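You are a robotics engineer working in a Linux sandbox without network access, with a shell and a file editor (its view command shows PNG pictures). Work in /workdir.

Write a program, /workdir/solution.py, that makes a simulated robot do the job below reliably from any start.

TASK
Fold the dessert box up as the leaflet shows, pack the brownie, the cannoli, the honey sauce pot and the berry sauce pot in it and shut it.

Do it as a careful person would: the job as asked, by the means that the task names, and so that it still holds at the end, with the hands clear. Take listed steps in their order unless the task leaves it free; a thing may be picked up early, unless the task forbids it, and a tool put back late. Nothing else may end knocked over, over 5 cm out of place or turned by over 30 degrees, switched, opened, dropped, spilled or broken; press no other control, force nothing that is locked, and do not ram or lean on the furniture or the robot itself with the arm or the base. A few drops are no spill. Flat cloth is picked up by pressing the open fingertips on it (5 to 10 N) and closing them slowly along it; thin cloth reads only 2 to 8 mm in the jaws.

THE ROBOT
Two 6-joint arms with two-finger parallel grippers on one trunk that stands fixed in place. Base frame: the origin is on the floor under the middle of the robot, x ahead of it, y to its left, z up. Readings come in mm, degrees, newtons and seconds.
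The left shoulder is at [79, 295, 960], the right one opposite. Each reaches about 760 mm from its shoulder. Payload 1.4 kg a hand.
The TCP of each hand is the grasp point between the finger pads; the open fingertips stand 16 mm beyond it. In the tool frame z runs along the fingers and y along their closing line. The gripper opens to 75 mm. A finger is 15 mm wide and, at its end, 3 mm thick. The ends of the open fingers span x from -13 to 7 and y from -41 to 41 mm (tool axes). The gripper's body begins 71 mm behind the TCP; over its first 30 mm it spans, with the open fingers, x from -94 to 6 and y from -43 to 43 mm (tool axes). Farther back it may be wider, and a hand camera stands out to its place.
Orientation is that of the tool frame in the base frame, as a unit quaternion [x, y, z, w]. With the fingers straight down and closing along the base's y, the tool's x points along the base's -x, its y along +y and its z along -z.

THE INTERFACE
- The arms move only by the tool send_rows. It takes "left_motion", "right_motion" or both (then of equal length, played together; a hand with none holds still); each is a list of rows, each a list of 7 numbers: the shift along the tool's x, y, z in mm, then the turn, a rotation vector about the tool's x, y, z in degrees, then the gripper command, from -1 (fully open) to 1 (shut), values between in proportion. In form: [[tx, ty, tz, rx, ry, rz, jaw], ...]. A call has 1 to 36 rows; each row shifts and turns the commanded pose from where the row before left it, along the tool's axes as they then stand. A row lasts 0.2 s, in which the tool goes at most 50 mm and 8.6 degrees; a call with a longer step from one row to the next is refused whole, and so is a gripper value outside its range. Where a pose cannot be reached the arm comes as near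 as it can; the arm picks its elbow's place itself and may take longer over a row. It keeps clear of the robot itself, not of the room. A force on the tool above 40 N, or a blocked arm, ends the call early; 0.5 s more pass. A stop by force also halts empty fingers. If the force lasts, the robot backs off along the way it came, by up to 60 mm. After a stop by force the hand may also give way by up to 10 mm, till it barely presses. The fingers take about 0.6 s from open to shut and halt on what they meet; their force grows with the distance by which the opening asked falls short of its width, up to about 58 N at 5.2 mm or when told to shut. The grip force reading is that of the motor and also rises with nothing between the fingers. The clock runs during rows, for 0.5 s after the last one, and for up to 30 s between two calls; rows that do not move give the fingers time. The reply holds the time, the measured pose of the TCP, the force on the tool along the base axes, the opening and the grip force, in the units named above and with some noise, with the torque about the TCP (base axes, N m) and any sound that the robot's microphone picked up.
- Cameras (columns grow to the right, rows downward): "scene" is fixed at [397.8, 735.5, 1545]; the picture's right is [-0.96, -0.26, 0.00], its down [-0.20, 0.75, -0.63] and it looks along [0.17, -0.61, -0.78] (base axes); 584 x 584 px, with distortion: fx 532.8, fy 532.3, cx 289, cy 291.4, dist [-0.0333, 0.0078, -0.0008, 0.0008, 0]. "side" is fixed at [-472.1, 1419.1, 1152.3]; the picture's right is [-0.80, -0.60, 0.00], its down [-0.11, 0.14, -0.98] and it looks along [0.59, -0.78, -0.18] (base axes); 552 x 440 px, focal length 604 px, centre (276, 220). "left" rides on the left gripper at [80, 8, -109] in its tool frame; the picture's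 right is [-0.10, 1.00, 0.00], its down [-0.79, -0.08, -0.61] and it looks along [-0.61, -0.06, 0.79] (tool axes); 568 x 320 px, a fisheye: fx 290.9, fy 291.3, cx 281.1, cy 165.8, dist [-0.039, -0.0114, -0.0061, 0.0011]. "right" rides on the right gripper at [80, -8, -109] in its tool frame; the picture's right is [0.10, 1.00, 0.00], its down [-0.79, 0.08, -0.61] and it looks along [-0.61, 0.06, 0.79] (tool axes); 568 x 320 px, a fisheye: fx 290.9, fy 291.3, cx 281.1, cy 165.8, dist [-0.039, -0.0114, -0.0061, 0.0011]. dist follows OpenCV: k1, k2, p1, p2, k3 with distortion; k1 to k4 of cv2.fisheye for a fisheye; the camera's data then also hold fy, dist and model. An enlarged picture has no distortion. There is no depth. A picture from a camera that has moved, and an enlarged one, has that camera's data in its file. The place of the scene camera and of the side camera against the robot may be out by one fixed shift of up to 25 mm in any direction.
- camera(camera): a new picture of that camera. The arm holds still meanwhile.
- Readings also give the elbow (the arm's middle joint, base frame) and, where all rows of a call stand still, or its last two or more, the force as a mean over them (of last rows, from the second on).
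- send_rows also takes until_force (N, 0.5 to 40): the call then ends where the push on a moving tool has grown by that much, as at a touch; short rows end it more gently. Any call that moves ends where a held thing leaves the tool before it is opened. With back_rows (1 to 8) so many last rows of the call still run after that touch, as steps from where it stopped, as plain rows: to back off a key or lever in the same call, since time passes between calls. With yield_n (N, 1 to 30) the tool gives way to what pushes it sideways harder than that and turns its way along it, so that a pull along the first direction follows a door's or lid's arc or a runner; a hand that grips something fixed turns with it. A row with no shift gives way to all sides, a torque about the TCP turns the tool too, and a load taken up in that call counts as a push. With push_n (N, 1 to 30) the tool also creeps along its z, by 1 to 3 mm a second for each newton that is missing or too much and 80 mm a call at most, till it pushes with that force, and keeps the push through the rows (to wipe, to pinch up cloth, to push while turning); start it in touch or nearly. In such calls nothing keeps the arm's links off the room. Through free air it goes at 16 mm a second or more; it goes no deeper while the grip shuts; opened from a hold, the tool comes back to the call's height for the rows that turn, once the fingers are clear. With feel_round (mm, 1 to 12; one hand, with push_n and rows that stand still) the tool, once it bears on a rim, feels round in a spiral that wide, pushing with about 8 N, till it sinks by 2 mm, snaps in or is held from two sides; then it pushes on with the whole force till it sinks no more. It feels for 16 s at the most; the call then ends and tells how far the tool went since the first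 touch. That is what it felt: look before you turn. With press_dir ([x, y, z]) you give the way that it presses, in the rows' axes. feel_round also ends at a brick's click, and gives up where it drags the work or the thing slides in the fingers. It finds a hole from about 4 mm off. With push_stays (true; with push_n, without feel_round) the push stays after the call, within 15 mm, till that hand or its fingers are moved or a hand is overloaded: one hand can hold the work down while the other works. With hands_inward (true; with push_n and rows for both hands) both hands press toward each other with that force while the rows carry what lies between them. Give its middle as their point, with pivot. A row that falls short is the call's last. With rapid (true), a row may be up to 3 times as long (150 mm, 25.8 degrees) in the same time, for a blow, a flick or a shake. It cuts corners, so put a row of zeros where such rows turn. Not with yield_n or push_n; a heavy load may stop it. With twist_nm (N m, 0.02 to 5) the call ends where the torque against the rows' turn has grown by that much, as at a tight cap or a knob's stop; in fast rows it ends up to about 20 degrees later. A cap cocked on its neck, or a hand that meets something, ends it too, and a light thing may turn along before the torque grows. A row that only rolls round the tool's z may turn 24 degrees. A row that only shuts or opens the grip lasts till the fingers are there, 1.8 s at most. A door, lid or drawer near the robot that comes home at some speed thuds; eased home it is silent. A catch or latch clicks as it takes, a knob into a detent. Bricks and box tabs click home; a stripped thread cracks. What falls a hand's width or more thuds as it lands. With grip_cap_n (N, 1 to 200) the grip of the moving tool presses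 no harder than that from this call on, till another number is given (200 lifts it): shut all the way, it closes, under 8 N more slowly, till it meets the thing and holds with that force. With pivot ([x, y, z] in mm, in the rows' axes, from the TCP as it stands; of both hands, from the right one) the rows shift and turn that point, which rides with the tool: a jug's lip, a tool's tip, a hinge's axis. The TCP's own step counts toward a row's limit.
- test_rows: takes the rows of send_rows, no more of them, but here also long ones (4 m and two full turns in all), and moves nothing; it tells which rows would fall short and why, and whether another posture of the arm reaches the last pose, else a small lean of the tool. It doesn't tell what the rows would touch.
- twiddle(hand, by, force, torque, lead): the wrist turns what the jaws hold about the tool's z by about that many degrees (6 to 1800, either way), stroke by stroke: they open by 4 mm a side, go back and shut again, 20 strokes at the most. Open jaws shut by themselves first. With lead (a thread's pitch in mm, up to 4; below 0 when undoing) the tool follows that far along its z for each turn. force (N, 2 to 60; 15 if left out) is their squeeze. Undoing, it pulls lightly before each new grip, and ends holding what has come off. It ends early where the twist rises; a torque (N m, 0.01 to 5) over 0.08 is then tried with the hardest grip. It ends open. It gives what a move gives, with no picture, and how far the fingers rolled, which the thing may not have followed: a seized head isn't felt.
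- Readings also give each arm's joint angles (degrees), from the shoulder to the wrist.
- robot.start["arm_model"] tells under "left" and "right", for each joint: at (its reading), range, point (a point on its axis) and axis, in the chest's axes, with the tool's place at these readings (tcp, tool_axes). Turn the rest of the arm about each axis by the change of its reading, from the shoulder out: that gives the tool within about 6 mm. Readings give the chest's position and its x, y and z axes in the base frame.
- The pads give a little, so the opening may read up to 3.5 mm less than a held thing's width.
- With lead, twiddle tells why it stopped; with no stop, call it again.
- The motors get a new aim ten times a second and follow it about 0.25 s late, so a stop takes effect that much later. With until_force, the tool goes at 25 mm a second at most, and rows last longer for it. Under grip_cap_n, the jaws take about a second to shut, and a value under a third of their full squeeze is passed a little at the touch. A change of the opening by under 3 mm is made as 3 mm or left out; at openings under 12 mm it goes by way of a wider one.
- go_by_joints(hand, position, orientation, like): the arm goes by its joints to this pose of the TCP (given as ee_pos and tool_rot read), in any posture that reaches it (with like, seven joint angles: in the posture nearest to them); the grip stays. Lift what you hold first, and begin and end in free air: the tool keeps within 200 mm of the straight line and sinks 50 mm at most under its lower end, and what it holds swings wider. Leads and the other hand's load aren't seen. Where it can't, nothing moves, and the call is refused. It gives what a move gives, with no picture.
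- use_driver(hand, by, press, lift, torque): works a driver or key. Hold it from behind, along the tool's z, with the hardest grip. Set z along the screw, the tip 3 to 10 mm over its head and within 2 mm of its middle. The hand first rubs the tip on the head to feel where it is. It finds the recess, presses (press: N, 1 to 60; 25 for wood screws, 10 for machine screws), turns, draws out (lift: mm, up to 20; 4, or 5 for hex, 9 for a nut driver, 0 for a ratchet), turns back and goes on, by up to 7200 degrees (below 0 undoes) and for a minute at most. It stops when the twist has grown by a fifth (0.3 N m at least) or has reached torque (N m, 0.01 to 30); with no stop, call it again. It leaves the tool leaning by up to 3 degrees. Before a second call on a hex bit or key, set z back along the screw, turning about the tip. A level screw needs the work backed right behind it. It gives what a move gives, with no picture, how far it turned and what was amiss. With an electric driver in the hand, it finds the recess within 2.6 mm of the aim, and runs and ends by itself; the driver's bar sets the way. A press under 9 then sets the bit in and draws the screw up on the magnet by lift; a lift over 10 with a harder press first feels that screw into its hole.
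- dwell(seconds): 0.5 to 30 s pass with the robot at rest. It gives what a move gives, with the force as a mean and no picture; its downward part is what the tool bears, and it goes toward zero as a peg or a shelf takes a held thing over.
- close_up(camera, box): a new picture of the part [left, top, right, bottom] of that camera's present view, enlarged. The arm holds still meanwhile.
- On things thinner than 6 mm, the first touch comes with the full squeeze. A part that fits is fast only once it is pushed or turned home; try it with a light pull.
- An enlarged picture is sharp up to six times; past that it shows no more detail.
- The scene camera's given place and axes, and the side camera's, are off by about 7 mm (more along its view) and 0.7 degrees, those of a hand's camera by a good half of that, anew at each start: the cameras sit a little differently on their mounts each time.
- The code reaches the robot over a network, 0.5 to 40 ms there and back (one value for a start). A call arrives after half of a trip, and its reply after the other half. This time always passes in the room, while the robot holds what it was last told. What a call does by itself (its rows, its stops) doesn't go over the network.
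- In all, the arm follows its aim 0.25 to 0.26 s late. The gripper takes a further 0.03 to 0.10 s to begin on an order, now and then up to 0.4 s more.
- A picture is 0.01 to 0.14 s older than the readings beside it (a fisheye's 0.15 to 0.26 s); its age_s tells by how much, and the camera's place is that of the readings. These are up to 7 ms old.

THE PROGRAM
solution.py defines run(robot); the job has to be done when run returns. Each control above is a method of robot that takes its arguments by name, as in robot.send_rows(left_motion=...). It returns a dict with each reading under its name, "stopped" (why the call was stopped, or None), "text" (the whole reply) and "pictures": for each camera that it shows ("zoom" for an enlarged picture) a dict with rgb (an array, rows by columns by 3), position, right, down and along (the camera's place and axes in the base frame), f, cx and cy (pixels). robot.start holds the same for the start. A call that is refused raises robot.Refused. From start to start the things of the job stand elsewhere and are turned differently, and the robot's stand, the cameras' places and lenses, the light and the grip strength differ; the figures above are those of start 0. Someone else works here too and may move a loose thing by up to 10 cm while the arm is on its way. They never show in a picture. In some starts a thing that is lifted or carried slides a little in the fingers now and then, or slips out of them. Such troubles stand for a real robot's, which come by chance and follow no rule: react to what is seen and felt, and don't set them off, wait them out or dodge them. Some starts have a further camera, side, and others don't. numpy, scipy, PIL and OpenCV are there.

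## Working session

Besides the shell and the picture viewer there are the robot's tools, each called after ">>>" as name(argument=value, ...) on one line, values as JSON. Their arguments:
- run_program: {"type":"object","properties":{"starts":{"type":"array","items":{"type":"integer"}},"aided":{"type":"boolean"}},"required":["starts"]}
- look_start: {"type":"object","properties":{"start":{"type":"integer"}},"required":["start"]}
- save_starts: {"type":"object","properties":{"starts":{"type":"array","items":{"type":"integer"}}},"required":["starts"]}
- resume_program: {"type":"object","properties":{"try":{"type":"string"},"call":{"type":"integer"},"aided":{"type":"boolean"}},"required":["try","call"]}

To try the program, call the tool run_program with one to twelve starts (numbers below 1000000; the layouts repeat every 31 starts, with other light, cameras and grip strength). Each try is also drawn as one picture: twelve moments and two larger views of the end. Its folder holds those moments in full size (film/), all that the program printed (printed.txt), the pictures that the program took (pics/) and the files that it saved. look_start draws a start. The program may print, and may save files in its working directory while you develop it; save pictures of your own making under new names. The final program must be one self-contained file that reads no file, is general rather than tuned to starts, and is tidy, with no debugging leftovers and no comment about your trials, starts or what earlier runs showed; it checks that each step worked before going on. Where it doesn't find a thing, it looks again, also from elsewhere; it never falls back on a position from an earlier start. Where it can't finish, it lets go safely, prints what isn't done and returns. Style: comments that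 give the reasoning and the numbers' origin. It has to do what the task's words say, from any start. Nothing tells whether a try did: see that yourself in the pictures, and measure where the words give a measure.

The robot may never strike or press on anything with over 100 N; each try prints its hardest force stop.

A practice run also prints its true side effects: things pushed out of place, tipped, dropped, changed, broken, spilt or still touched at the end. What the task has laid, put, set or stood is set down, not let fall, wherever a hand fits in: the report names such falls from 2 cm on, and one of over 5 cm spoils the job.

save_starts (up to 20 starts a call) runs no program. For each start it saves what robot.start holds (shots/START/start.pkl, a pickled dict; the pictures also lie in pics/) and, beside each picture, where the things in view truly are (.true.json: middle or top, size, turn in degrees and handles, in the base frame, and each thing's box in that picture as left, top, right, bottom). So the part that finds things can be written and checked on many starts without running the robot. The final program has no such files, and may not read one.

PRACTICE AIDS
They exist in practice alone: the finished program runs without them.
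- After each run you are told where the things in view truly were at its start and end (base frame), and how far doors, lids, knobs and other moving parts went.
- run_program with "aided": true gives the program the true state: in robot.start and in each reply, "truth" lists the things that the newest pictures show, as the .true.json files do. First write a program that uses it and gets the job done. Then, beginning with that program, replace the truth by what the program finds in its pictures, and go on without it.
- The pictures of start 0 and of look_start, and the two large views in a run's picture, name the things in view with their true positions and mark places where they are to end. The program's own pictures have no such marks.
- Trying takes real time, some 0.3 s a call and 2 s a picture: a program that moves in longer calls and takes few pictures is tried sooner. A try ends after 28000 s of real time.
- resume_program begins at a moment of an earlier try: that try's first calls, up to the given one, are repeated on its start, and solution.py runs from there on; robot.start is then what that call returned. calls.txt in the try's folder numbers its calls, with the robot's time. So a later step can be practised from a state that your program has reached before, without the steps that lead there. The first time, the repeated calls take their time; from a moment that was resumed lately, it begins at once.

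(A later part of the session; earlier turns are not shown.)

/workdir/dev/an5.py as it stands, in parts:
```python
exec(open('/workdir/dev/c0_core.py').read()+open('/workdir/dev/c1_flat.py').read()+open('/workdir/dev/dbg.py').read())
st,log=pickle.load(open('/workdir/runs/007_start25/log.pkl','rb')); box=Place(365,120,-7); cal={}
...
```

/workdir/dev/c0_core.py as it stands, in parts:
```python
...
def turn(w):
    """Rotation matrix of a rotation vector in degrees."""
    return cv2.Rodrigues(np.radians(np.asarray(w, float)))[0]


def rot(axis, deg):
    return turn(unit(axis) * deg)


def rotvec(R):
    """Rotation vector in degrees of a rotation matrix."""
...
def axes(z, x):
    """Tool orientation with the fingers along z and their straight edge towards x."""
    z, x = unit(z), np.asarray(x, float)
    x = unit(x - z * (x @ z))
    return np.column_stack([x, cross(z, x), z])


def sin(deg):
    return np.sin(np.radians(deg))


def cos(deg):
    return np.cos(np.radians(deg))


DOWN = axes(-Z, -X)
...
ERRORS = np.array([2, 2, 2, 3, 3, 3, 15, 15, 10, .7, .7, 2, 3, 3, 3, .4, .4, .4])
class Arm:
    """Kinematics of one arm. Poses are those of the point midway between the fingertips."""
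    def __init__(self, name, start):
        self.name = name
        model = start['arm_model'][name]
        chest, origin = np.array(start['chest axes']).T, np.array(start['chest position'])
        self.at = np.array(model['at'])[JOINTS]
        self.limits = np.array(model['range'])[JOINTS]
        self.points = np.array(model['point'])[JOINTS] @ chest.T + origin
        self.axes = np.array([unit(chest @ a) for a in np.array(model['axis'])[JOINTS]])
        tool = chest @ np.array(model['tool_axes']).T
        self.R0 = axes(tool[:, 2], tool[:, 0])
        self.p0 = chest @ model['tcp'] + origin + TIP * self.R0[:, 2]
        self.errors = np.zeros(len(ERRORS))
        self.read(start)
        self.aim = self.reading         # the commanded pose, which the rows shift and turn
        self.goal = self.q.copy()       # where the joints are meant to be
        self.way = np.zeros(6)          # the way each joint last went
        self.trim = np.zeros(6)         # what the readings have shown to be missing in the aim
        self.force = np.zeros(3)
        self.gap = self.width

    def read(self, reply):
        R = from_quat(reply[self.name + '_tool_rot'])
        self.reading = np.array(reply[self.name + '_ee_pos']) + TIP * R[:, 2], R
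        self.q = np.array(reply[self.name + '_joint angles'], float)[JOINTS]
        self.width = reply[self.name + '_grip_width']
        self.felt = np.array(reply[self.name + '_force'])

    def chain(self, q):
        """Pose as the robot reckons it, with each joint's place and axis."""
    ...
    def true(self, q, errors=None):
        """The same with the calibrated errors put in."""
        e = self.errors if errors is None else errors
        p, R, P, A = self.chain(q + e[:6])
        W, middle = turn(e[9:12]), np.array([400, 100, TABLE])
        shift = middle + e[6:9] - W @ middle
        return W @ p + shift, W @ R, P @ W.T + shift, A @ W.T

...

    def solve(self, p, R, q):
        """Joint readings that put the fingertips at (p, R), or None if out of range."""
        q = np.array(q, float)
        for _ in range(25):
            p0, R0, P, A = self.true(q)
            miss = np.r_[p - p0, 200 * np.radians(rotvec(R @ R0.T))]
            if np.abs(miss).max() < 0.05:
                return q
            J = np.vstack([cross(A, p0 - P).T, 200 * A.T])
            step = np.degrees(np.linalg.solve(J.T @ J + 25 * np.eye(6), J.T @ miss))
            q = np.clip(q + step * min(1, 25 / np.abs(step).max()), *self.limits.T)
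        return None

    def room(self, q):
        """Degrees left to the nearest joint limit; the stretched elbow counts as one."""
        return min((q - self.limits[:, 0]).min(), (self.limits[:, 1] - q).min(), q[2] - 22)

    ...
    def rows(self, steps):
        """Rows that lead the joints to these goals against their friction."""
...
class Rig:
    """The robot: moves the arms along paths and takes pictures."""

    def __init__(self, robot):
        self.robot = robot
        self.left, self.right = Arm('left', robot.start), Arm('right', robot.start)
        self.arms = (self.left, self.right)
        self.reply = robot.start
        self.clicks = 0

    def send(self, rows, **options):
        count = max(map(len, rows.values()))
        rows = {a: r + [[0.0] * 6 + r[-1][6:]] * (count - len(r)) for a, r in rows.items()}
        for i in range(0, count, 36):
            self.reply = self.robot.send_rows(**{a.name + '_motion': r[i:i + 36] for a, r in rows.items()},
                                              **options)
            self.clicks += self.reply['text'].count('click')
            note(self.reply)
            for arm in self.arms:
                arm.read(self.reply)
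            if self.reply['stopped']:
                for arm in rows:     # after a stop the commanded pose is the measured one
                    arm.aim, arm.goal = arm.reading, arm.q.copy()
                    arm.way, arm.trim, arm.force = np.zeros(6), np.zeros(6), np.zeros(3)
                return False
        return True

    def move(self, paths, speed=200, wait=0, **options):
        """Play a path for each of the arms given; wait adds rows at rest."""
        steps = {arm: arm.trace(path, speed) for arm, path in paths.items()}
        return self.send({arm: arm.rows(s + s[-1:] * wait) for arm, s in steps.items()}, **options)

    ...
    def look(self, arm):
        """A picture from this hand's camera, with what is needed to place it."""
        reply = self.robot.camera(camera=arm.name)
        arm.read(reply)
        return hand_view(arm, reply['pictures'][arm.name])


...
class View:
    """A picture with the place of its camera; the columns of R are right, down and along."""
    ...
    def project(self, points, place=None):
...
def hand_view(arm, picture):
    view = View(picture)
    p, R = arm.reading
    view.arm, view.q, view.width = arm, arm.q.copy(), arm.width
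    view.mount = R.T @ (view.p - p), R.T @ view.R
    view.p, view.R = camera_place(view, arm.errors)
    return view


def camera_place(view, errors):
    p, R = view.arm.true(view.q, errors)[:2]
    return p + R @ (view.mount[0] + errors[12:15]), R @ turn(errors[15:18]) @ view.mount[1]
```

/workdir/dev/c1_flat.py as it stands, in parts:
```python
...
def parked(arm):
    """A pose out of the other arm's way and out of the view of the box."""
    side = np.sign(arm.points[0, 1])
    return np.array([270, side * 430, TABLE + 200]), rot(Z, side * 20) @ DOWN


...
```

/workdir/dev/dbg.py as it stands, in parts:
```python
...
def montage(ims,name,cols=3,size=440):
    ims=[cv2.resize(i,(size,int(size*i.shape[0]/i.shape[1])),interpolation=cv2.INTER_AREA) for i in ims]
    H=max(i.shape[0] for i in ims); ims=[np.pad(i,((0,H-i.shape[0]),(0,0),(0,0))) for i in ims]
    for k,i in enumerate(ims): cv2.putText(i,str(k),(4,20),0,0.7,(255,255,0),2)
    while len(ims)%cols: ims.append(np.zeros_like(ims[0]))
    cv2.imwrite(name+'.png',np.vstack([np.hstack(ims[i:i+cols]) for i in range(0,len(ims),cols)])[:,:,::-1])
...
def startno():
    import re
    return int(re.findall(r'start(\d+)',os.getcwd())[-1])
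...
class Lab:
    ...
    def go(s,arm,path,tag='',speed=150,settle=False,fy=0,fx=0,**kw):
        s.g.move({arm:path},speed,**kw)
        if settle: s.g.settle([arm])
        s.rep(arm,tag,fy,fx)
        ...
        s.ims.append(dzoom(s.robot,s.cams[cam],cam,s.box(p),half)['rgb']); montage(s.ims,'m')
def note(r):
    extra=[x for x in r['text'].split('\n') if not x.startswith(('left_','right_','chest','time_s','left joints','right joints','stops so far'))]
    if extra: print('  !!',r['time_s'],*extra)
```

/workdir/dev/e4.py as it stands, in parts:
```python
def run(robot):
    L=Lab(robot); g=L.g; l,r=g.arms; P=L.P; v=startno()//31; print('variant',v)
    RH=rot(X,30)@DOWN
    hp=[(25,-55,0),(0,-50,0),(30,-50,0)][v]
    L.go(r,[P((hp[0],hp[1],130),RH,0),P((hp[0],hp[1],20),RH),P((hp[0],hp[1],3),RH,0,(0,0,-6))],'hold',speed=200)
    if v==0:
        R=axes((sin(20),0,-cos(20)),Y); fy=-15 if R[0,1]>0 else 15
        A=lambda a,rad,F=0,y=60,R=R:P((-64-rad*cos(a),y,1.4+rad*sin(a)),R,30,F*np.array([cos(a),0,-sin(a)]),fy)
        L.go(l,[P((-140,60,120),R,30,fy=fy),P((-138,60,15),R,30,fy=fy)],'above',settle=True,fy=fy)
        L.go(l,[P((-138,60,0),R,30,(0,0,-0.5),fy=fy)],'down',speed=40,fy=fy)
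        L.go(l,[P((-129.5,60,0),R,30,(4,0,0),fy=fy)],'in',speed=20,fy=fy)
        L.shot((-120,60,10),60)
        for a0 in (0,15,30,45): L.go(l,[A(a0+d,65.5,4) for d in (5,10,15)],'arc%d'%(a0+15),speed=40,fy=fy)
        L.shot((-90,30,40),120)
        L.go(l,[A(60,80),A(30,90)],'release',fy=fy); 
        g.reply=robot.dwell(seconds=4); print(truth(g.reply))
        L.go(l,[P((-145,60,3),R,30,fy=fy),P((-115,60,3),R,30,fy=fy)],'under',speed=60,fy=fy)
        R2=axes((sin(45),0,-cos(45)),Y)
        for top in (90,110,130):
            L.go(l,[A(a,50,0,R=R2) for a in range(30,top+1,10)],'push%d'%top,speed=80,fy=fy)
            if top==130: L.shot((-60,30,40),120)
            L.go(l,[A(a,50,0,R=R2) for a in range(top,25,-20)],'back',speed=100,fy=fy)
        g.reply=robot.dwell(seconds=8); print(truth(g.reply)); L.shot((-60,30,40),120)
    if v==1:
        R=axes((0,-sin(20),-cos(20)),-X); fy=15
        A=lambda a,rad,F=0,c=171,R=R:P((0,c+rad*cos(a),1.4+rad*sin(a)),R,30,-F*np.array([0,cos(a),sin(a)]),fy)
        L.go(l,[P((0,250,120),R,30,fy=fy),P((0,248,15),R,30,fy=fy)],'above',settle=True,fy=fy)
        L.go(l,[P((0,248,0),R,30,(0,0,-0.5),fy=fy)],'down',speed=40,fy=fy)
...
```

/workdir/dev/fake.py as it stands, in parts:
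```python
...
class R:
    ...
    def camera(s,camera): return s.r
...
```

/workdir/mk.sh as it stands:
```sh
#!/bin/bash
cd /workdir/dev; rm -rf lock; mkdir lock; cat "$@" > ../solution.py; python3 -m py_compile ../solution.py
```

>>> run_program(starts=[25,56,87], aided=true)

```text
start 25: the program ran to its end; ended at 49 s after 26 calls; force stops 0; side effects: dessert box is still touched; picture: runs/009_start25/film.png
truly, at the start (base frame, mm): dessert box middle [365.0, 120.0, 741.0], turned -97.0 degrees; brownie middle [402.0, -265.0, 762.0], turned 85.0 degrees; dessert box inside top [369.0, 119.0, 743.0], turned -97.0 degrees; cannoli middle [328.0, -278.0, 763.0], turned 97.0 degrees; honey sauce pot middle [479.0, -297.0, 762.0], turned 93.0 degrees; berry sauce pot middle [541.0, -239.0, 762.0], turned 93.0 degrees; dessert board middle [438.0, -273.0, 746.0], turned 93.0 degrees; dessert box right front ear middle [255.0, 3.0, 741.0], turned to -0.0 degrees (shut 90.0, open 0.0); dessert box front wall middle [269.0, 131.0, 741.0], turned to 0.0 degrees (shut 90.0, open 0.0); dessert box right outer wall middle [349.0, -15.0, 741.0], turned to 0.0 degrees (shut 90.0, open 0.0); dessert box right wall top middle [345.0, -51.0, 741.0], turned to 0.0 degrees (shut 90.0, open 0.0); dessert box right inner wall middle [341.0, -86.0, 741.0], turned to 0.0 degrees (shut 90.0, open 0.0); dessert box right back ear middle [445.0, -19.0, 741.0], turned to 0.0 degrees (shut 90.0, open 0.0); dessert box left front ear middle [285.0, 258.0, 741.0], turned to -0.0 degrees (shut 90.0, open 0.0); dessert box back wall middle [461.0, 109.0, 741.0], turned to -0.0 degrees (shut 90.0, open 0.0); dessert box left outer wall middle [380.0,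 255.0, 741.0], turned to 0.0 degrees (shut 90.0, open 0.0)
truly, at the end (base frame, mm): dessert box middle [365.0, 121.0, 741.0], turned -97.0 degrees; brownie middle [402.0, -265.0, 762.0], turned 85.0 degrees; dessert box inside top [369.0, 121.0, 743.0], turned -97.0 degrees; cannoli middle [328.0, -278.0, 763.0], turned 97.0 degrees; honey sauce pot middle [479.0, -297.0, 762.0], turned 93.0 degrees; berry sauce pot middle [541.0, -239.0, 762.0], turned 93.0 degrees; dessert box right outer wall middle [349.0, -14.0, 741.0], turned to 0.0 degrees (shut 90.0, open 0.0); dessert box right wall top middle [345.0, -49.0, 741.0], turned to -0.0 degrees (shut 90.0, open 0.0); dessert box right back ear middle [445.0, -17.0, 741.0], turned to 0.0 degrees (shut 90.0, open 0.0); dessert box back wall middle [461.0, 110.0, 741.0], turned to 0.0 degrees (shut 90.0, open 0.0); dessert box right front ear middle [256.0, 4.0, 742.0], turned to -0.0 degrees (shut 90.0, open 0.0); dessert box front wall middle [269.0, 132.0, 742.0], turned to 0.0 degrees (shut 90.0, open 0.0); dessert box right inner wall middle [341.0, -84.0, 742.0], turned to -0.0 degrees (shut 90.0, open 0.0); dessert box left front ear middle [285.0, 260.0, 742.0], turned to -0.0 degrees (shut 90.0, open 0.0); dessert box left outer wall middle [380.0, 256.0, 742.0], turned to 0.0 degrees (shut 90.0, open 0.0); dessert box right lid wing middle [543.0, -16.0, 742.0], turned to 0.0 degrees (shut 90.0, open 0.0)
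truly, parts that move: dessert box right front ear turns from 90 (shut) to 0 (open) degrees: -0 at the start, -0 to -0 on the way, -0 at the end; dessert box front wall turns from 90 (shut) to 0 (open) degrees: 0 at the start, 0 to 0 on the way, 0 at the end; dessert box right outer wall turns from 90 (shut) to 0 (open) degrees: 0 at the start, 0 to 0 on the way, 0 at the end; dessert box right wall top turns from 90 (shut) to 0 (open) degrees: 0 at the start, 0 to 0 on the way, -0 at the end; dessert box right inner wall turns from 90 (shut) to 0 (open) degrees: 0 at the start, 0 to 0 on the way, -0 at the end; dessert box right back ear turns from 90 (shut) to 0 (open) degrees: 0 at the start, 0 to 0 on the way, 0 at the end; dessert box left front ear turns from 90 (shut) to 0 (open) degrees: -0 at the start, -0 to -0 on the way, -0 at the end; dessert box back wall turns from 90 (shut) to 0 (open) degrees: -0 at the start, -0 to -0 on the way, 0 at the end
variant 0
6 hold r [  8.9 -66.8  -0.5] e [-16.1 -11.8  -3.5] F [-1.4 -3.1 12.6] w 0.0 box(365,120,741,y-7,t0) 
  !! 10.7 left hand out of reach, approached as far as the arm can: row 19 (row 19: the arm would meet the robot's body; short by 19.0 mm and 0.0 degrees)
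13 above l [-150.7   70.4   75. ] e [-12.5  10.2  59.5] F [-0.6 -1.6  2.8] w 30.4 box(365,120,741,y-7,t0) 
14 down l [-152.3   71.4   63.6] e [-14.2  11.2  63. ] F [0.  0.8 2.9] w 30.4 box(365,120,741,y-7,t0) 
15 in l [-106.2   44.    71.6] e [ 23.  -15.8  72.6] F [-2.9  1.7  0.5] w 30.4 box(365,120,741,y-7,t0) 
16 arc15 l [-103.5   42.2   96.4] e [ 23.3 -17.6  79.1] F [ 0.5 -0.6 -4.2] w 30.4 box(365,120,741,y-7,t0) 
18 arc30 l [-99.8  45.4 111.8] e [ 20.5 -14.5  78.6] F [-1.4 -1.2 -3.9] w 30.4 box(365,120,741,y-7,t0) 
19 arc45 l [-95.   49.3 124. ] e [ 15.  -10.6  77. ] F [-0.9 -1.3 -4.2] w 30.4 box(365,120,741,y-7,t0) 
20 arc60 l [-95.8  56.7 125.3] e [ 1.  -3.3 67.1] F [-4.7  1.6 -2.1] w 30.4 box(365,120,741,y-7,t0) 
21 release l [-142.    60.1  119.5] e [-0.  -0.1 72.9] F [ 4.4 -1.6 -0.3] w 30.4 box(365,121,741,y-7,t0) 
box(365,121,741,y-7,t0) 
27 under l [-126.2   67.2   68.9] e [-11.    7.1  65.3] F [-4.   2.3  0.7] w 30.4 box(365,121,741,y-7,t0) 
30 push90 l [-67.2  60.1 116.8] e [-3.   0.  65.3] F [-4.4  1.8 -0.1] w 30.4 box(365,121,741,y-7,t0) 
32 back l [-108.    59.2   97.2] e [-0.6 -0.9 70.8] F [1.3 1.6 3.5] w 30.4 box(365,121,741,y-7,t0) 
34 push110 l [-51.   61.8 113.1] e [-3.9  1.7 64.5] F [-4.   0.6 -0.1] w 30.4 box(365,121,741,y-7,t0) 
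35 back l [-110.3   60.4   97. ] e [-2.8  0.2 70.4] F [0.4 0.9 3. ] w 30.4 box(365,121,741,y-7,t0) 
38 push130 l [-36.4  60.  105.9] e [-4.3 -0.1 66. ] F [-4.4  2.   0.7] w 30.4 box(365,121,741,y-7,t0) 
40 back l [-109.1   60.8   97.7] e [-1.7  0.8 71.2] F [1.2 1.3 2.7] w 30.4 box(365,121,741,y-7,t0) 
box(365,121,741,y-7,t0)

start 56: the program crashed; ended at 6 s after 3 calls; force stops 0; side effects: none; picture: runs/009_start56/film.png
truly, at the start (base frame, mm): dessert box middle [365.0, 120.0, 741.0], turned -97.0 degrees; brownie middle [402.0, -265.0, 762.0], turned 85.0 degrees; dessert box inside top [369.0, 119.0, 743.0], turned -97.0 degrees; cannoli middle [328.0, -278.0, 763.0], turned 97.0 degrees; honey sauce pot middle [479.0, -297.0, 762.0], turned 93.0 degrees; berry sauce pot middle [541.0, -239.0, 762.0], turned 93.0 degrees; dessert box front wall middle [269.0, 131.0, 741.0], turned to 0.0 degrees (shut 90.0, open 0.0); dessert box right outer wall middle [349.0, -15.0, 741.0], turned to 0.0 degrees (shut 90.0, open 0.0); dessert box right front ear middle [255.0, 3.0, 741.0], turned to -0.0 degrees (shut 90.0, open 0.0); dessert board middle [438.0, -273.0, 746.0], turned 93.0 degrees; dessert box right wall top middle [345.0, -51.0, 741.0], turned to 0.0 degrees (shut 90.0, open 0.0); dessert box back wall middle [461.0, 109.0, 741.0], turned to -0.0 degrees (shut 90.0, open 0.0); dessert box right inner wall middle [341.0, -86.0, 741.0], turned to 0.0 degrees (shut 90.0, open 0.0); dessert box right back ear middle [445.0, -19.0, 741.0], turned to 0.0 degrees (shut 90.0, open 0.0); dessert box left outer wall middle [380.0, 255.0, 741.0], turned to 0.0 degrees (shut 90.0, open 0.0); dessert box left front ear middle [285.0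, 258.0, 741.0], turned to -0.0 degrees (shut 90.0, open 0.0)
truly, at the end (base frame, mm): dessert box middle [365.0, 120.0, 741.0], turned -97.0 degrees; brownie middle [402.0, -265.0, 762.0], turned 85.0 degrees; dessert box inside top [369.0, 119.0, 743.0], turned -97.0 degrees; cannoli middle [328.0, -278.0, 763.0], turned 97.0 degrees; honey sauce pot middle [479.0, -297.0, 762.0], turned 93.0 degrees; berry sauce pot middle [541.0, -239.0, 762.0], turned 93.0 degrees; dessert box right front ear middle [255.0, 3.0, 741.0], turned to -0.0 degrees (shut 90.0, open 0.0); dessert box right wall top middle [345.0, -51.0, 741.0], turned to 0.0 degrees (shut 90.0, open 0.0); dessert box right outer wall middle [349.0, -15.0, 741.0], turned to 0.0 degrees (shut 90.0, open 0.0); dessert box right inner wall middle [341.0, -86.0, 741.0], turned to 0.0 degrees (shut 90.0, open 0.0); dessert box right back ear middle [445.0, -19.0, 741.0], turned to 0.0 degrees (shut 90.0, open 0.0); dessert box front wall middle [269.0, 131.0, 741.0], turned to 0.0 degrees (shut 90.0, open 0.0); dessert box back wall middle [461.0, 109.0, 741.0], turned to -0.0 degrees (shut 90.0, open 0.0); dessert box left inner wall middle [388.0, 326.0, 741.0], turned to 0.0 degrees (shut 90.0, open 0.0); dessert box left front ear middle [285.0, 258.0, 741.0], turned to -0.0 degrees (shut 90.0, open 0.0); dessert box left wall top middle [384.0, 291.0, 741.0], turned to 0.0 degrees (shut 90.0, open 0.0)
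truly, parts that move: dessert box front wall turns from 90 (shut) to 0 (open) degrees: 0 at the start, 0 to 0 on the way, 0 at the end; dessert box right outer wall turns from 90 (shut) to 0 (open) degrees: 0 at the start, 0 to 0 on the way, 0 at the end; dessert box right front ear turns from 90 (shut) to 0 (open) degrees: -0 at the start, -0 to -0 on the way, -0 at the end; dessert box right wall top turns from 90 (shut) to 0 (open) degrees: 0 at the start, 0 to 0 on the way, 0 at the end; dessert box back wall turns from 90 (shut) to 0 (open) degrees: -0 at the start, -0 to -0 on the way, -0 at the end; dessert box right inner wall turns from 90 (shut) to 0 (open) degrees: 0 at the start, 0 to 0 on the way, 0 at the end; dessert box right back ear turns from 90 (shut) to 0 (open) degrees: 0 at the start, 0 to 0 on the way, 0 at the end; dessert box left outer wall turns from 90 (shut) to 0 (open) degrees: 0 at the start, 0 to 0 on the way, 0 at the end
Traceback (most recent call last):
  File "solution.py", line 508, in run
    L=Lab(robot); g=L.g; l,r=g.arms; P=L.P; v=startno()//31; print('variant',v)
  File "solution.py", line 489, in __init__
    for a in s.g.arms[::-1]: survey(s.g,a,s.box)
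                             ~~~~~~^^^^^^^^^^^^^
  File "solution.py", line 442, in survey
    view = rig.look(arm)
  File "solution.py", line 259, in look
    arm.read(reply)
    ~~~~~~~~^^^^^^^
  File "solution.py", line 107, in read
    R = from_quat(reply[self.name + '_tool_rot'])
                  ~~~~~^^^^^^^^^^^^^^^^^^^^^^^^^
KeyError: 'right_tool_rot'

start 87: the program crashed; ended at 6 s after 3 calls; force stops 0; side effects: none; picture: runs/009_start87/film.png
truly, at the start (base frame, mm): dessert box middle [365.0, 120.0, 741.0], turned -97.0 degrees; brownie middle [402.0, -265.0, 762.0], turned 85.0 degrees; dessert box inside top [369.0, 119.0, 743.0], turned -97.0 degrees; cannoli middle [328.0, -278.0, 763.0], turned 97.0 degrees; honey sauce pot middle [479.0, -297.0, 762.0], turned 93.0 degrees; berry sauce pot middle [541.0, -239.0, 762.0], turned 93.0 degrees; dessert box right front ear middle [255.0, 3.0, 741.0], turned to -0.0 degrees (shut 90.0, open 0.0); dessert box right outer wall middle [349.0, -15.0, 741.0], turned to 0.0 degrees (shut 90.0, open 0.0); dessert board middle [438.0, -273.0, 746.0], turned 93.0 degrees; dessert box front wall middle [269.0, 131.0, 741.0], turned to 0.0 degrees (shut 90.0, open 0.0); dessert box right wall top middle [345.0, -51.0, 741.0], turned to 0.0 degrees (shut 90.0, open 0.0); dessert box right inner wall middle [341.0, -86.0, 741.0], turned to 0.0 degrees (shut 90.0, open 0.0); dessert box right back ear middle [445.0, -19.0, 741.0], turned to 0.0 degrees (shut 90.0, open 0.0); dessert box back wall middle [461.0, 109.0, 741.0], turned to -0.0 degrees (shut 90.0, open 0.0); dessert box left front ear middle [285.0, 258.0, 741.0], turned to -0.0 degrees (shut 90.0, open 0.0); dessert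 box left outer wall middle [380.0, 255.0, 741.0], turned to 0.0 degrees (shut 90.0, open 0.0)
truly, at the end (base frame, mm): dessert box middle [365.0, 120.0, 741.0], turned -97.0 degrees; brownie middle [402.0, -265.0, 762.0], turned 85.0 degrees; dessert box inside top [369.0, 119.0, 743.0], turned -97.0 degrees; cannoli middle [328.0, -278.0, 763.0], turned 97.0 degrees; honey sauce pot middle [479.0, -297.0, 762.0], turned 93.0 degrees; berry sauce pot middle [541.0, -239.0, 762.0], turned 93.0 degrees; dessert box right front ear middle [255.0, 3.0, 741.0], turned to -0.0 degrees (shut 90.0, open 0.0); dessert box right wall top middle [345.0, -51.0, 741.0], turned to 0.0 degrees (shut 90.0, open 0.0); dessert box right outer wall middle [349.0, -15.0, 741.0], turned to 0.0 degrees (shut 90.0, open 0.0); dessert box right inner wall middle [341.0, -86.0, 741.0], turned to 0.0 degrees (shut 90.0, open 0.0); dessert box right back ear middle [445.0, -19.0, 741.0], turned to 0.0 degrees (shut 90.0, open 0.0); dessert box front wall middle [269.0, 131.0, 741.0], turned to 0.0 degrees (shut 90.0, open 0.0); dessert box back wall middle [461.0, 109.0, 741.0], turned to -0.0 degrees (shut 90.0, open 0.0); dessert box left inner wall middle [388.0, 326.0, 741.0], turned to 0.0 degrees (shut 90.0, open 0.0); dessert box left front ear middle [285.0, 258.0, 741.0], turned to -0.0 degrees (shut 90.0, open 0.0); dessert box left wall top middle [384.0, 291.0, 741.0], turned to 0.0 degrees (shut 90.0, open 0.0)
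truly, parts that move: dessert box right front ear turns from 90 (shut) to 0 (open) degrees: -0 at the start, -0 to -0 on the way, -0 at the end; dessert box right outer wall turns from 90 (shut) to 0 (open) degrees: 0 at the start, 0 to 0 on the way, 0 at the end; dessert box front wall turns from 90 (shut) to 0 (open) degrees: 0 at the start, 0 to 0 on the way, 0 at the end; dessert box right wall top turns from 90 (shut) to 0 (open) degrees: 0 at the start, 0 to 0 on the way, 0 at the end; dessert box right inner wall turns from 90 (shut) to 0 (open) degrees: 0 at the start, 0 to 0 on the way, 0 at the end; dessert box right back ear turns from 90 (shut) to 0 (open) degrees: 0 at the start, 0 to 0 on the way, 0 at the end; dessert box back wall turns from 90 (shut) to 0 (open) degrees: -0 at the start, -0 to -0 on the way, -0 at the end; dessert box left front ear turns from 90 (shut) to 0 (open) degrees: -0 at the start, -0 to -0 on the way, -0 at the end
Traceback (most recent call last):
  File "solution.py", line 508, in run
    L=Lab(robot); g=L.g; l,r=g.arms; P=L.P; v=startno()//31; print('variant',v)
  File "solution.py", line 489, in __init__
    for a in s.g.arms[::-1]: survey(s.g,a,s.box)
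                             ~~~~~~^^^^^^^^^^^^^
  File "solution.py", line 442, in survey
    view = rig.look(arm)
  File "solution.py", line 259, in look
    arm.read(reply)
    ~~~~~~~~^^^^^^^
  File "solution.py", line 107, in read
    R = from_quat(reply[self.name + '_tool_rot'])
                  ~~~~~^^^^^^^^^^^^^^^^^^^^^^^^^
KeyError: 'right_tool_rot'
```

```bash
cd /workdir
python3 - <<'EOF'
s=open('/workdir/dev/c0_core.py').read()
s=s.replace("""        reply = self.robot.camera(camera=arm.name)
        arm.read(reply)
        return hand_view(arm, reply['pictures'][arm.name])
""","""        return hand_view(arm, self.robot.camera(camera=arm.name)['pictures'][arm.name])
""")
s=s.replace("""    p, R = arm.reading
    view.arm, view.q, view.width = arm, arm.q.copy(), arm.width
    view.mount = R.T @ (view.p - p), R.T @ view.R
""","""    R = view.R @ arm.mount[1].T      # the camera's given place tells where the hand was read to be
    view.arm, view.q = arm, arm.solve(view.p - R @ arm.mount[0], R, arm.q, np.zeros(len(ERRORS)))
    if view.q is None:
        view.q = arm.q.copy()
""")
s=s.replace("view.mount[","view.arm.mount[")
s=s.replace("""        self.aim = self.reading  ""","""        camera, (p, R) = View(start['pictures'][name]), self.reading
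        self.mount = R.T @ (camera.p - p), R.T @ camera.R
        self.aim = self.reading  """)
s=s.replace("def solve(self, p, R, q):","def solve(self, p, R, q, errors=None):").replace("p0, R0, P, A = self.true(q)\n","p0, R0, P, A = self.true(q, errors)\n")
open('/workdir/dev/c0_core.py','w').write(s)
EOF
cat > dev/e5.py <<'EOF'
def run(robot):
    g=Rig(robot); l,r=g.arms; g.move({a:[parked(a)] for a in g.arms},240); rng=np.random.default_rng(0); log=[]
    def test(arm,qs):
        p,R=arm.aim; rows=[]
        for q in qs:
            p1,R1=arm.chain(q)[:2]; rows.append([*map(float,R.T@((p1-16*R1[:,2])-(p-16*R[:,2]))),*map(float,rotvec(R.T@R1)),1.0]); p,R=p1,R1
        return robot.test_rows(**{arm.name+'_motion':rows})
    n=0
    while n<90:
        R=turn([rng.uniform(-50,50),rng.uniform(-60,10),0])@rot(Z,rng.uniform(-100,100))@DOWN; y=rng.uniform(-100,480); z=rng.uniform(742,850)
        qs=[l.solve(np.array([420,y,z+80]),R,l.goal)]
        if qs[0] is None or l.room(qs[0])<5: continue
        for x in range(420,100,-10):
            q=l.solve(np.array([x,y,z]),R,qs[-1])
            if q is None or l.room(q)<5: break
            qs.append(q)
        if len(qs)<10: continue
        t=test(l,qs); log.append(('body',qs,t['text'])); n+=1
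        if n<3: print(t['text'][:500])
    # the right hand stands over the middle; the left comes up to it
    for R0 in (rot(X,30)@DOWN,):
        g.move({r:[(np.array([400,0,800]),R0,0)]},240,wait=2); n=0
        while n<90:
            R=turn([rng.uniform(-50,30),rng.uniform(-50,30),0])@rot(Z,rng.uniform(-100,100))@DOWN; a=rng.uniform(20,160); d=np.array([cos(a),sin(a),0]); c=np.array([400,0,rng.uniform(790,880)])
            qs=[l.solve(c+d*150+Z*50,R,l.goal)]
            if qs[0] is None or l.room(qs[0])<5: continue
            for x in range(150,-20,-6):
                q=l.solve(c+d*x,R,qs[-1])
                if q is None or l.room(q)<5: break
                qs.append(q)
            if len(qs)<20: continue
            t=test(l,qs); log.append(('hand',qs,t['text'],r.q.copy())); n+=1
            if n<3: print(t['text'][:500])
    pickle.dump(log,open('log.pkl','wb'))
EOF
./mk.sh c0_core.py c1_flat.py dbg.py e5.py
cat > dev/an6.py <<'EOF'
exec(open('/workdir/dev/c0_core.py').read()+open('/workdir/dev/c1_flat.py').read()+open('/workdir/dev/dbg.py').read())
ims=[]
for s in (0,2,3,6,12,18,19,22,24,26,28,17):
    st=pickle.load(open(f'/workdir/shots/{s}/start.pkl','rb')); v=View(st['pictures']['scene'])
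    xs=np.arange(950,100,-2.5); ys=np.arange(650,-450,-2.5); A,B=np.meshgrid(xs,ys,indexing='ij')
    u=v.project(np.stack([A,B,0*A+741],-1)).astype(np.float32); im=cv2.remap(v.rgb,u[...,0],u[...,1],cv2.INTER_LINEAR)
    for x in range(200,950,100): im[int((950-x)/2.5),::3]=(255,255,0)
    for y in range(-400,650,100): im[::3,int((650-y)/2.5)]=(255,0,0) if y==0 else (255,255,0)
    cv2.putText(im,'s%d'%s,(380,20),0,0.7,(0,255,0),2); ims.append(im)
montage(ims,'/workdir/pics/top',3)
EOF
python3 dev/an6.py
```

```text
(no output)
```

>>> run_program(starts=[25])

```text
start 25: the program ran to its end; ended at 13 s after 182 calls; force stops 0; side effects: none; picture: runs/010_start25/film.png
truly, at the start (base frame, mm): dessert box middle [365.0, 120.0, 741.0], turned -97.0 degrees; brownie middle [402.0, -265.0, 762.0], turned 85.0 degrees; dessert box inside top [369.0, 119.0, 743.0], turned -97.0 degrees; cannoli middle [328.0, -278.0, 763.0], turned 97.0 degrees; honey sauce pot middle [479.0, -297.0, 762.0], turned 93.0 degrees; berry sauce pot middle [541.0, -239.0, 762.0], turned 93.0 degrees; dessert board middle [438.0, -273.0, 746.0], turned 93.0 degrees; dessert box right front ear middle [255.0, 3.0, 741.0], turned to -0.0 degrees (shut 90.0, open 0.0); dessert box front wall middle [269.0, 131.0, 741.0], turned to 0.0 degrees (shut 90.0, open 0.0); dessert box right outer wall middle [349.0, -15.0, 741.0], turned to 0.0 degrees (shut 90.0, open 0.0); dessert box right wall top middle [345.0, -51.0, 741.0], turned to 0.0 degrees (shut 90.0, open 0.0); dessert box right inner wall middle [341.0, -86.0, 741.0], turned to 0.0 degrees (shut 90.0, open 0.0); dessert box right back ear middle [445.0, -19.0, 741.0], turned to 0.0 degrees (shut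 90.0, open 0.0); dessert box left front ear middle [285.0, 258.0, 741.0], turned to -0.0 degrees (shut 90.0, open 0.0); dessert box back wall middle [461.0, 109.0, 741.0], turned to -0.0 degrees (shut 90.0, open 0.0); dessert box left outer wall middle [380.0, 255.0, 741.0], turned to 0.0 degrees (shut 90.0, open 0.0)
truly, at the end (base frame, mm): dessert box middle [365.0, 120.0, 741.0], turned -97.0 degrees; brownie middle [402.0, -265.0, 762.0], turned 85.0 degrees; dessert box inside top [369.0, 119.0, 743.0], turned -97.0 degrees; cannoli middle [328.0, -278.0, 763.0], turned 97.0 degrees; honey sauce pot middle [479.0, -297.0, 762.0], turned 93.0 degrees; berry sauce pot middle [541.0, -239.0, 762.0], turned 93.0 degrees; dessert box right outer wall middle [349.0, -15.0, 741.0], turned to 0.0 degrees (shut 90.0, open 0.0); dessert box right back ear middle [445.0, -19.0, 741.0], turned to 0.0 degrees (shut 90.0, open 0.0); dessert box right wall top middle [345.0, -51.0, 741.0], turned to 0.0 degrees (shut 90.0, open 0.0); dessert box right inner wall middle [341.0, -86.0, 741.0], turned to 0.0 degrees (shut 90.0, open 0.0); dessert box back wall middle [461.0, 109.0, 741.0], turned to -0.0 degrees (shut 90.0, open 0.0); dessert box right front ear middle [255.0, 3.0, 741.0], turned to -0.0 degrees (shut 90.0, open 0.0); dessert box right lid wing middle [543.0, -18.0, 741.0], turned to 0.0 degrees (shut 90.0, open 0.0); dessert box front wall middle [269.0, 131.0, 741.0], turned to 0.0 degrees (shut 90.0, open 0.0); dessert box lid middle [555.0, 98.0, 741.0], turned to -0.0 degrees (shut 90.0, open 0.0); dessert box left inner wall middle [388.0, 326.0, 741.0], turned to 0.0 degrees (shut 90.0, open 0.0)
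truly, parts that move: dessert box right front ear turns from 90 (shut) to 0 (open) degrees: -0 at the start, -0 to -0 on the way, -0 at the end; dessert box front wall turns from 90 (shut) to 0 (open) degrees: 0 at the start, 0 to 0 on the way, 0 at the end; dessert box right outer wall turns from 90 (shut) to 0 (open) degrees: 0 at the start, 0 to 0 on the way, 0 at the end; dessert box right wall top turns from 90 (shut) to 0 (open) degrees: 0 at the start, 0 to 0 on the way, 0 at the end; dessert box right inner wall turns from 90 (shut) to 0 (open) degrees: 0 at the start, 0 to 0 on the way, 0 at the end; dessert box right back ear turns from 90 (shut) to 0 (open) degrees: 0 at the start, 0 to 0 on the way, 0 at the end; dessert box left front ear turns from 90 (shut) to 0 (open) degrees: -0 at the start, -0 to -0 on the way, -0 at the end; dessert box back wall turns from 90 (shut) to 0 (open) degrees: -0 at the start, -0 to -0 on the way, -0 at the end
every row is in reach
left hand would fall short: row 27, 28, 29, 30, 31, 32, 33 (row 27: the arm would meet the robot's body; short by 11.0 mm and 0.0 degrees; no clear posture reaches the last pose from here)
left hand would fall short: row 15, 16, 17, 18, 19, 20, 21, 22, 23, 24, 25, 26, 27, 28, 29, 30 (row 15: the arm would meet the other arm; short by 4.0 mm and 0.0 degrees; no clear posture reaches the last pose from here)
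left hand would fall short: row 29, 30 (row 29: the arm would meet the other arm; short by 7.0 mm and 0.0 degrees; no clear posture reaches the last pose from here; it does with the tool turned by [-13.0, 6.0, -3.0] degrees about the base axes)
```

View /workdir/pics/top.png

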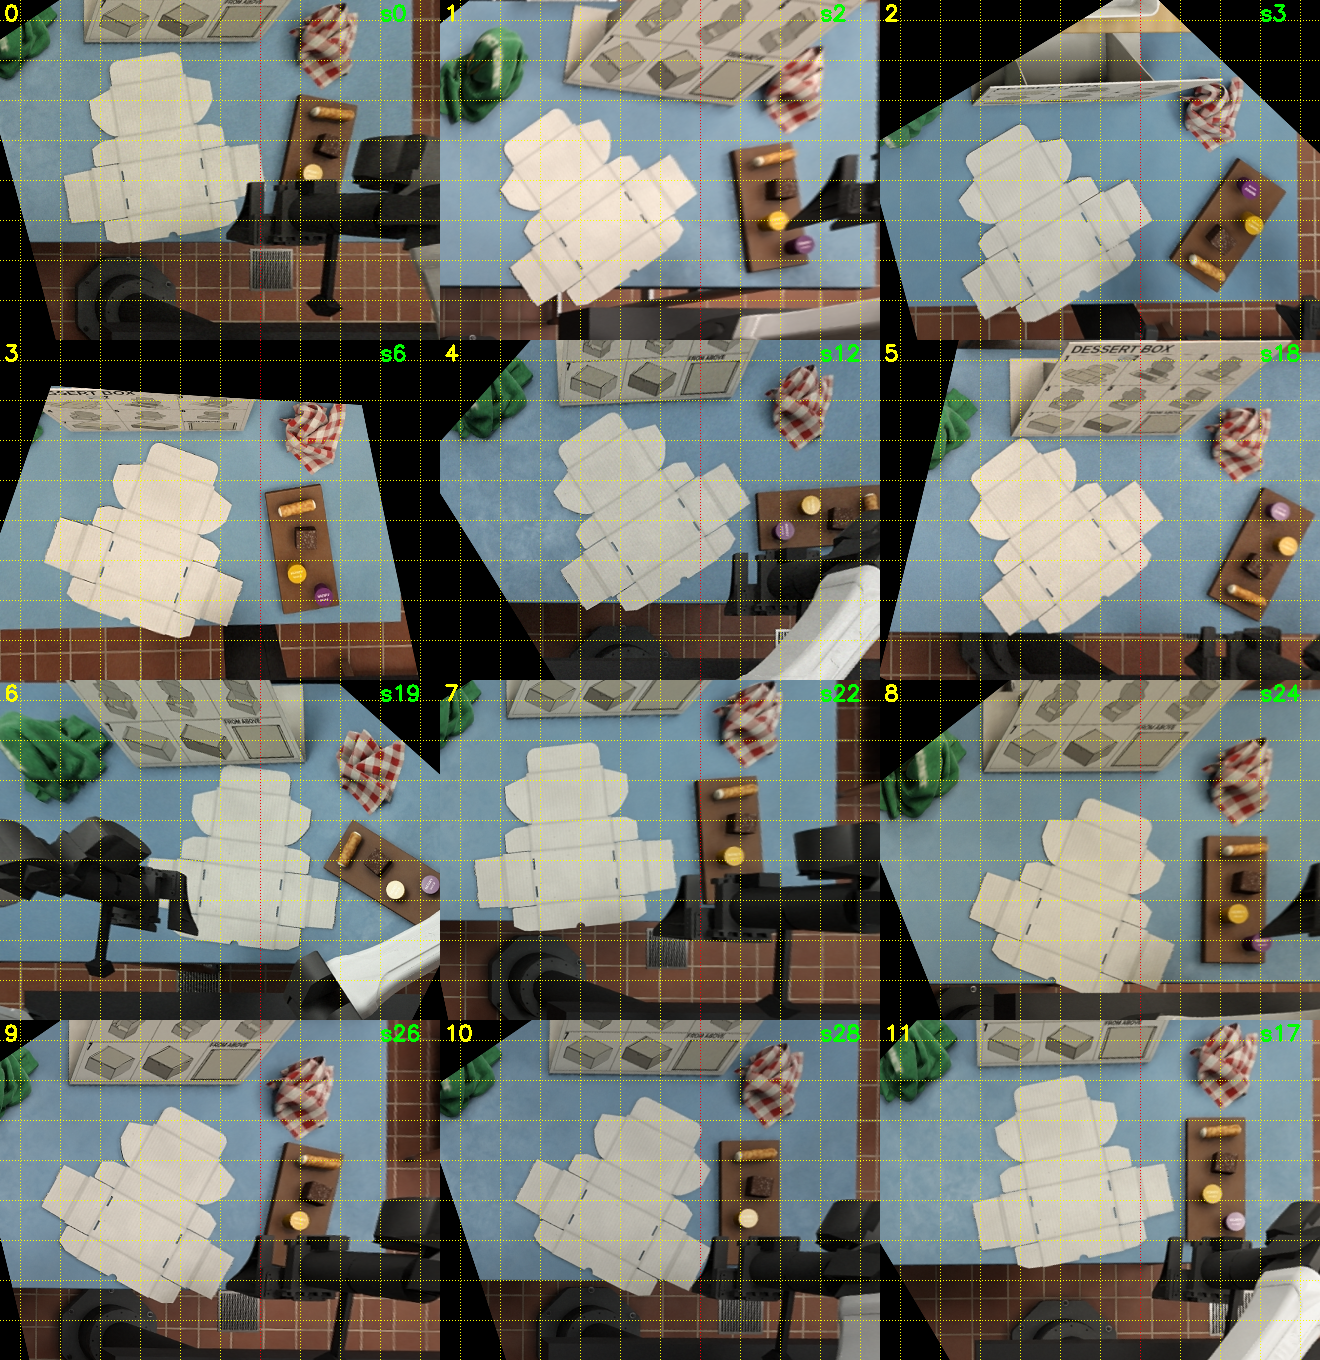

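```bash
cd /workdir
cat >> dev/c0_core.py <<'EOF'


# ---------------------------------------------------------------- clearance

def hand_balls(gap, side):
    """Balls (x, y, z, radius) that fill the hand, from the fingertips, in tool axes."""
    balls = []
    for s in (-1, 1):
        y = gap / 2
        balls += [(x, s * (y + dy), z, r) for x, dy, z, r in (
            (4, 2, -2, 2.5), (-3, 2, -2, 2.5), (3, 3, -14, 4), (-14, 3, -14, 4), (1, 5, -30, 6), (-13, 5, -30, 6),
            (-27, 5, -30, 6), (-1, 9, -47, 8), (-21, 9, -47, 8), (-41, 9, -47, 8),
            (-5, 14, -67, 12), (-31, 14, -67, 12), (-57, 14, -69, 12), (-84, 14, -74, 10))]
        balls += [(x, s * 30, -93, 15) for x in (-8, -44, -80)]
    balls += [(-8, 0, -93, 15), (-88, 0, -103, 20), (-44, 0, -120, 31), (-44, 0, -155, 31),
              (10, 4 * side, -148, 7), (35, 5 * side, -146, 7), (60, 6 * side, -143, 7), (90, 8 * side, -138, 21)]
    return np.array(balls, float)


def arm_balls(arm, q, gap):
    """Centres and radii of balls that fill the hand, the wrist and the forearm."""
    p, R, P, A = arm.true(q)
    hand = hand_balls(gap, np.sign(arm.points[0, 1]))
    wrist = P[4] + A[4] * ((P[5] - P[4]) @ A[4])     # where the last two axes meet
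    link = [(wrist, 33), (wrist + 0.9 * (P[4] - wrist), 33), (P[3] + 12 * A[3], 35), (P[3] - 12 * A[3], 35)]
    link += [(P[3] + t * (P[2] - P[3]), 32) for t in (0.25, 0.5, 0.75)] + [(P[2], 50)]
    return (np.vstack([hand[:, :3] @ R.T + p, [c for c, _ in link]]), np.r_[hand[:, 3], [r for _, r in link]])


def between(a, b):
    """Least distance between two sets of balls."""
    return (np.linalg.norm(a[0][:, None] - b[0], axis=2) - a[1][:, None] - b[1]).min()
EOF
cat > dev/an7.py <<'EOF'
exec(open('/workdir/dev/c0_core.py').read()+open('/workdir/dev/c1_flat.py').read()+open('/workdir/dev/dbg.py').read())
import re
st=pickle.load(open('/workdir/shots/25/start.pkl','rb')); l,r=Arm('left',st),Arm('right',st)
log=pickle.load(open('/workdir/runs/010_start25/log.pkl','rb')); Bd=[];Ok=[];H=[]
for e in log:
    m=re.search(r'\(row (\d+): (.*?);',e[2]); qs=e[1]
    if e[0]=='body':
        k=int(m.group(1))-1 if m else len(qs)
        if m and k>0 and 'body' in m.group(2): Bd.append(arm_balls(l,qs[k],75))
        if k>0: Ok.append(arm_balls(l,qs[k-1],75))
    elif m and int(m.group(1))>1 and 'other' in m.group(2):
        k=int(m.group(1))-1; b=arm_balls(r,e[3],0); a=arm_balls(l,qs[k],75); D=np.linalg.norm(a[0][:,None]-b[0],axis=2)-a[1][:,None]-b[1]
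        H.append((round(D.min()),*map(int,np.unravel_index(D.argmin(),D.shape))))
print(sorted(H)); print(len(Bd),len(Ok))
def dist(b,x0,z0,z1):
    c,r=b; return (np.hypot(np.maximum(c[:,0]-x0,0),np.maximum(np.maximum(z0-c[:,2],c[:,2]-z1),0))-r)
best=[]
for x0 in range(90,190,5):
  for z0 in range(800,900,10):
    for z1 in range(860,940,5):
        best.append((sum(max(0,dist(b,x0,z0,z1).min()) for b in Bd)+sum(max(0,-dist(b,x0,z0,z1).min()) for b in Ok),x0,z0,z1))
best.sort(); print(best[:4]); _,x0,z0,z1=best[0]
print([(round(dist(b,x0,z0,z1).min()),int(dist(b,x0,z0,z1).argmin())) for b in Bd]); print(sorted(round(dist(b,x0,z0,z1).min()) for b in Ok)[:20])
EOF
python3 dev/an7.py
```

```text
[(-31, 13, 36), (-28, 36, 40), (-25, 16, 41), (-20, 16, 36), (-19, 13, 36), (-19, 13, 36), (-18, 41, 40), (-17, 10, 27), (-17, 10, 31), (-17, 30, 31), (-16, 11, 36), (-15, 5, 34), (-14, 7, 32), (-13, 33, 27), (-12, 6, 31), (-12, 16, 41), (-11, 7, 32), (-9, 13, 38), (-8, 3, 34), (-8, 5, 34), (-8, 6, 31), (-7, 3, 31), (-6, 41, 44), (-4, 9, 31), (-4, 11, 39), (-4, 13, 38), (-4, 13, 38), (-3, 30, 31), (-2, 7, 29), (0, 2, 31), (3, 1, 31), (4, 1, 34), (4, 13, 39), (5, 12, 34), (6, 10, 32), (9, 13, 39), (11, 16, 32), (13, 13, 33), (15, 35, 33), (17, 4, 32), (17, 13, 41), (23, 13, 31)]
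72 90
[(np.float64(191.07601089174304), 160, 810, 860), (np.float64(192.507695867816), 160, 800, 860), (np.float64(217.54453736561163), 160, 810, 865), (np.float64(218.9762223416846), 160, 800, 865)]
[(-4, 27), (-12, 41), (-1, 26), (-20, 35), (-14, 41), (-10, 41), (-4, 4), (-19, 41), (4, 13), (-14, 41), (-9, 41), (-7, 10), (-11, 41), (-10, 41), (-12, 27), (-3, 10), (-6, 24), (-15, 31), (-2, 27), (1, 14), (-3, 24), (-5, 41), (-9, 41), (-1, 2), (0, 10), (-14, 41), (-5, 27), (-2, 24), (-1, 36), (-6, 4), (-1, 41), (-6, 8), (-1, 10), (-2, 41), (0, 41), (-1, 10), (-8, 41), (-4, 2), (-10, 41), (-1, 27), (-3, 42), (-13, 41), (-5, 41), (6, 19), (-1, 10), (-5, 10), (-7, 41), (-1, 27), (0, 10), (-10, 41), (-10, 43), (-3, 14), (2, 42), (-2, 27), (23, 10), (-17, 41), (-3, 30), (-13, 41), (0, 10), (8, 10), (3, 41), (-13, 41), (-2, 10), (0, 7), (-17, 41), (-6, 4), (-10, 11), (0, 10), (6, 27), (3, 40), (0, 10), (1, 7)]
[-20, -15, -13, -12, -9, -8, -8, -7, -7, -5, -4, -4, -4, -4, -3, -3, -3, -2, -2, -1]
```

```bash
cd /workdir; sed -i 's/,75)/,0)/g' dev/an7.py; python3 dev/an7.py
```

```text
[(-28, 36, 40), (-25, 16, 41), (-24, 13, 36), (-22, 35, 33), (-18, 15, 31), (-18, 41, 40), (-17, 15, 31), (-17, 26, 31), (-16, 12, 31), (-15, 10, 31), (-14, 9, 31), (-13, 20, 31), (-13, 33, 27), (-12, 16, 41), (-9, 9, 31), (-6, 41, 44), (-4, 3, 31), (-4, 7, 31), (-4, 43, 41), (-3, 6, 32), (-3, 17, 21), (-1, 5, 31), (-1, 6, 31), (-1, 6, 32), (1, 9, 31), (2, 35, 41), (4, 9, 32), (4, 33, 31), (5, 10, 32), (6, 13, 31), (9, 9, 31), (10, 14, 31), (11, 16, 32), (14, 16, 33), (15, 35, 33), (16, 26, 31), (17, 4, 31), (18, 41, 41), (20, 30, 31), (24, 41, 41), (29, 13, 31), (29, 43, 44)]
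72 90
[(np.float64(518.3523660137109), 185, 870, 860), (np.float64(528.3956654544531), 185, 880, 865), (np.float64(535.6099037444849), 185, 870, 865), (np.float64(542.4259804027474), 185, 860, 860)]
[(-10, 34), (19, 41), (7, 30), (-18, 36), (4, 40), (-13, 41), (-5, 27), (-12, 41), (1, 16), (1, 39), (4, 39), (8, 36), (-16, 41), (-10, 41), (-7, 32), (23, 14), (-2, 24), (-14, 36), (12, 27), (-16, 36), (2, 3), (5, 38), (0, 40), (1, 24), (-2, 36), (20, 40), (15, 24), (7, 24), (-16, 36), (8, 7), (-11, 36), (6, 7), (0, 4), (8, 37), (14, 38), (-7, 36), (4, 39), (3, 24), (17, 39), (3, 34), (-22, 42), (16, 39), (-5, 41), (6, 24), (-8, 14), (-7, 14), (-11, 41), (2, 24), (4, 10), (17, 41), (-13, 36), (-5, 14), (-21, 42), (-2, 27), (6, 14), (-8, 41), (5, 33), (-12, 41), (-8, 41), (-3, 14), (-2, 7), (-6, 41), (-2, 10), (1, 10), (-1, 41), (-7, 27), (4, 12), (-6, 14), (3, 31), (6, 37), (-2, 14), (5, 7)]
[-18, -16, -16, -14, -13, -13, -12, -12, -12, -12, -11, -10, -10, -9, -9, -8, -8, -7, -7, -6]
```

```bash
cd /workdir
python3 - <<'EOF'
s=open('/workdir/dev/c0_core.py').read()
s=s.replace("note(self.reply)","note(self)")
open('/workdir/dev/c0_core.py','w').write(s)
s=open('/workdir/dev/dbg.py').read()
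s=s.replace("def note(r):\n","""LOG=[]
def note(g):
    r=g.reply; LOG.append(dict(r={k:v for k,v in r.items() if k not in('pictures',)},aim={a.name:a.aim for a in g.arms},goal={a.name:a.goal for a in g.arms},force={a.name:a.force for a in g.arms})); pickle.dump(LOG,open('log.pkl','wb'))
""")
open('/workdir/dev/dbg.py','w').write(s)
s=open('/workdir/dev/e4.py').read()
s=s.replace("v=startno()//31","v={19:0,25:1,21:2}[startno()]")
s=s.replace("P((hp[0],hp[1],20),RH),P((hp[0],hp[1],3),RH,0,(0,0,-6))],'hold',speed=200)","P((hp[0],hp[1],20),RH)],'over',speed=200)\n    L.go(r,[P((hp[0],hp[1],0),RH)],'touch',speed=50); L.go(r,[P((hp[0],hp[1],1),RH,0,(0,0,-5))],'hold')")
s=s.replace("R=axes((sin(20),0,-cos(20)),Y)","R=axes((sin(12),0,-cos(12)),Y)").replace("R2=axes((sin(45),0,-cos(45)),Y)","R2=axes((sin(30),0,-cos(30)),Y)")
s=s.replace("""        L.go(l,[P((-145,60,3),R,30,fy=fy),P((-115,60,3),R,30,fy=fy)],'under',speed=60,fy=fy)
""","""        L.go(l,[P((-145,60,5),R,30,fy=fy),P((-122,60,8),R,30,fy=fy)],'under',speed=60,fy=fy)
""").replace("A(a,50,0,R=R2)","A(a,55,0,R=R2)")
open('/workdir/dev/e4.py','w').write(s)
EOF
./mk.sh c0_core.py c1_flat.py dbg.py e4.py; for s in 19 25 21; do python3 dev/fake.py $s 2>&1 | tail -1; done
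```

```text
fake ok 19 48 s 22 calls
fake ok 25 34 s 27 calls
fake ok 21 19 s 15 calls
```

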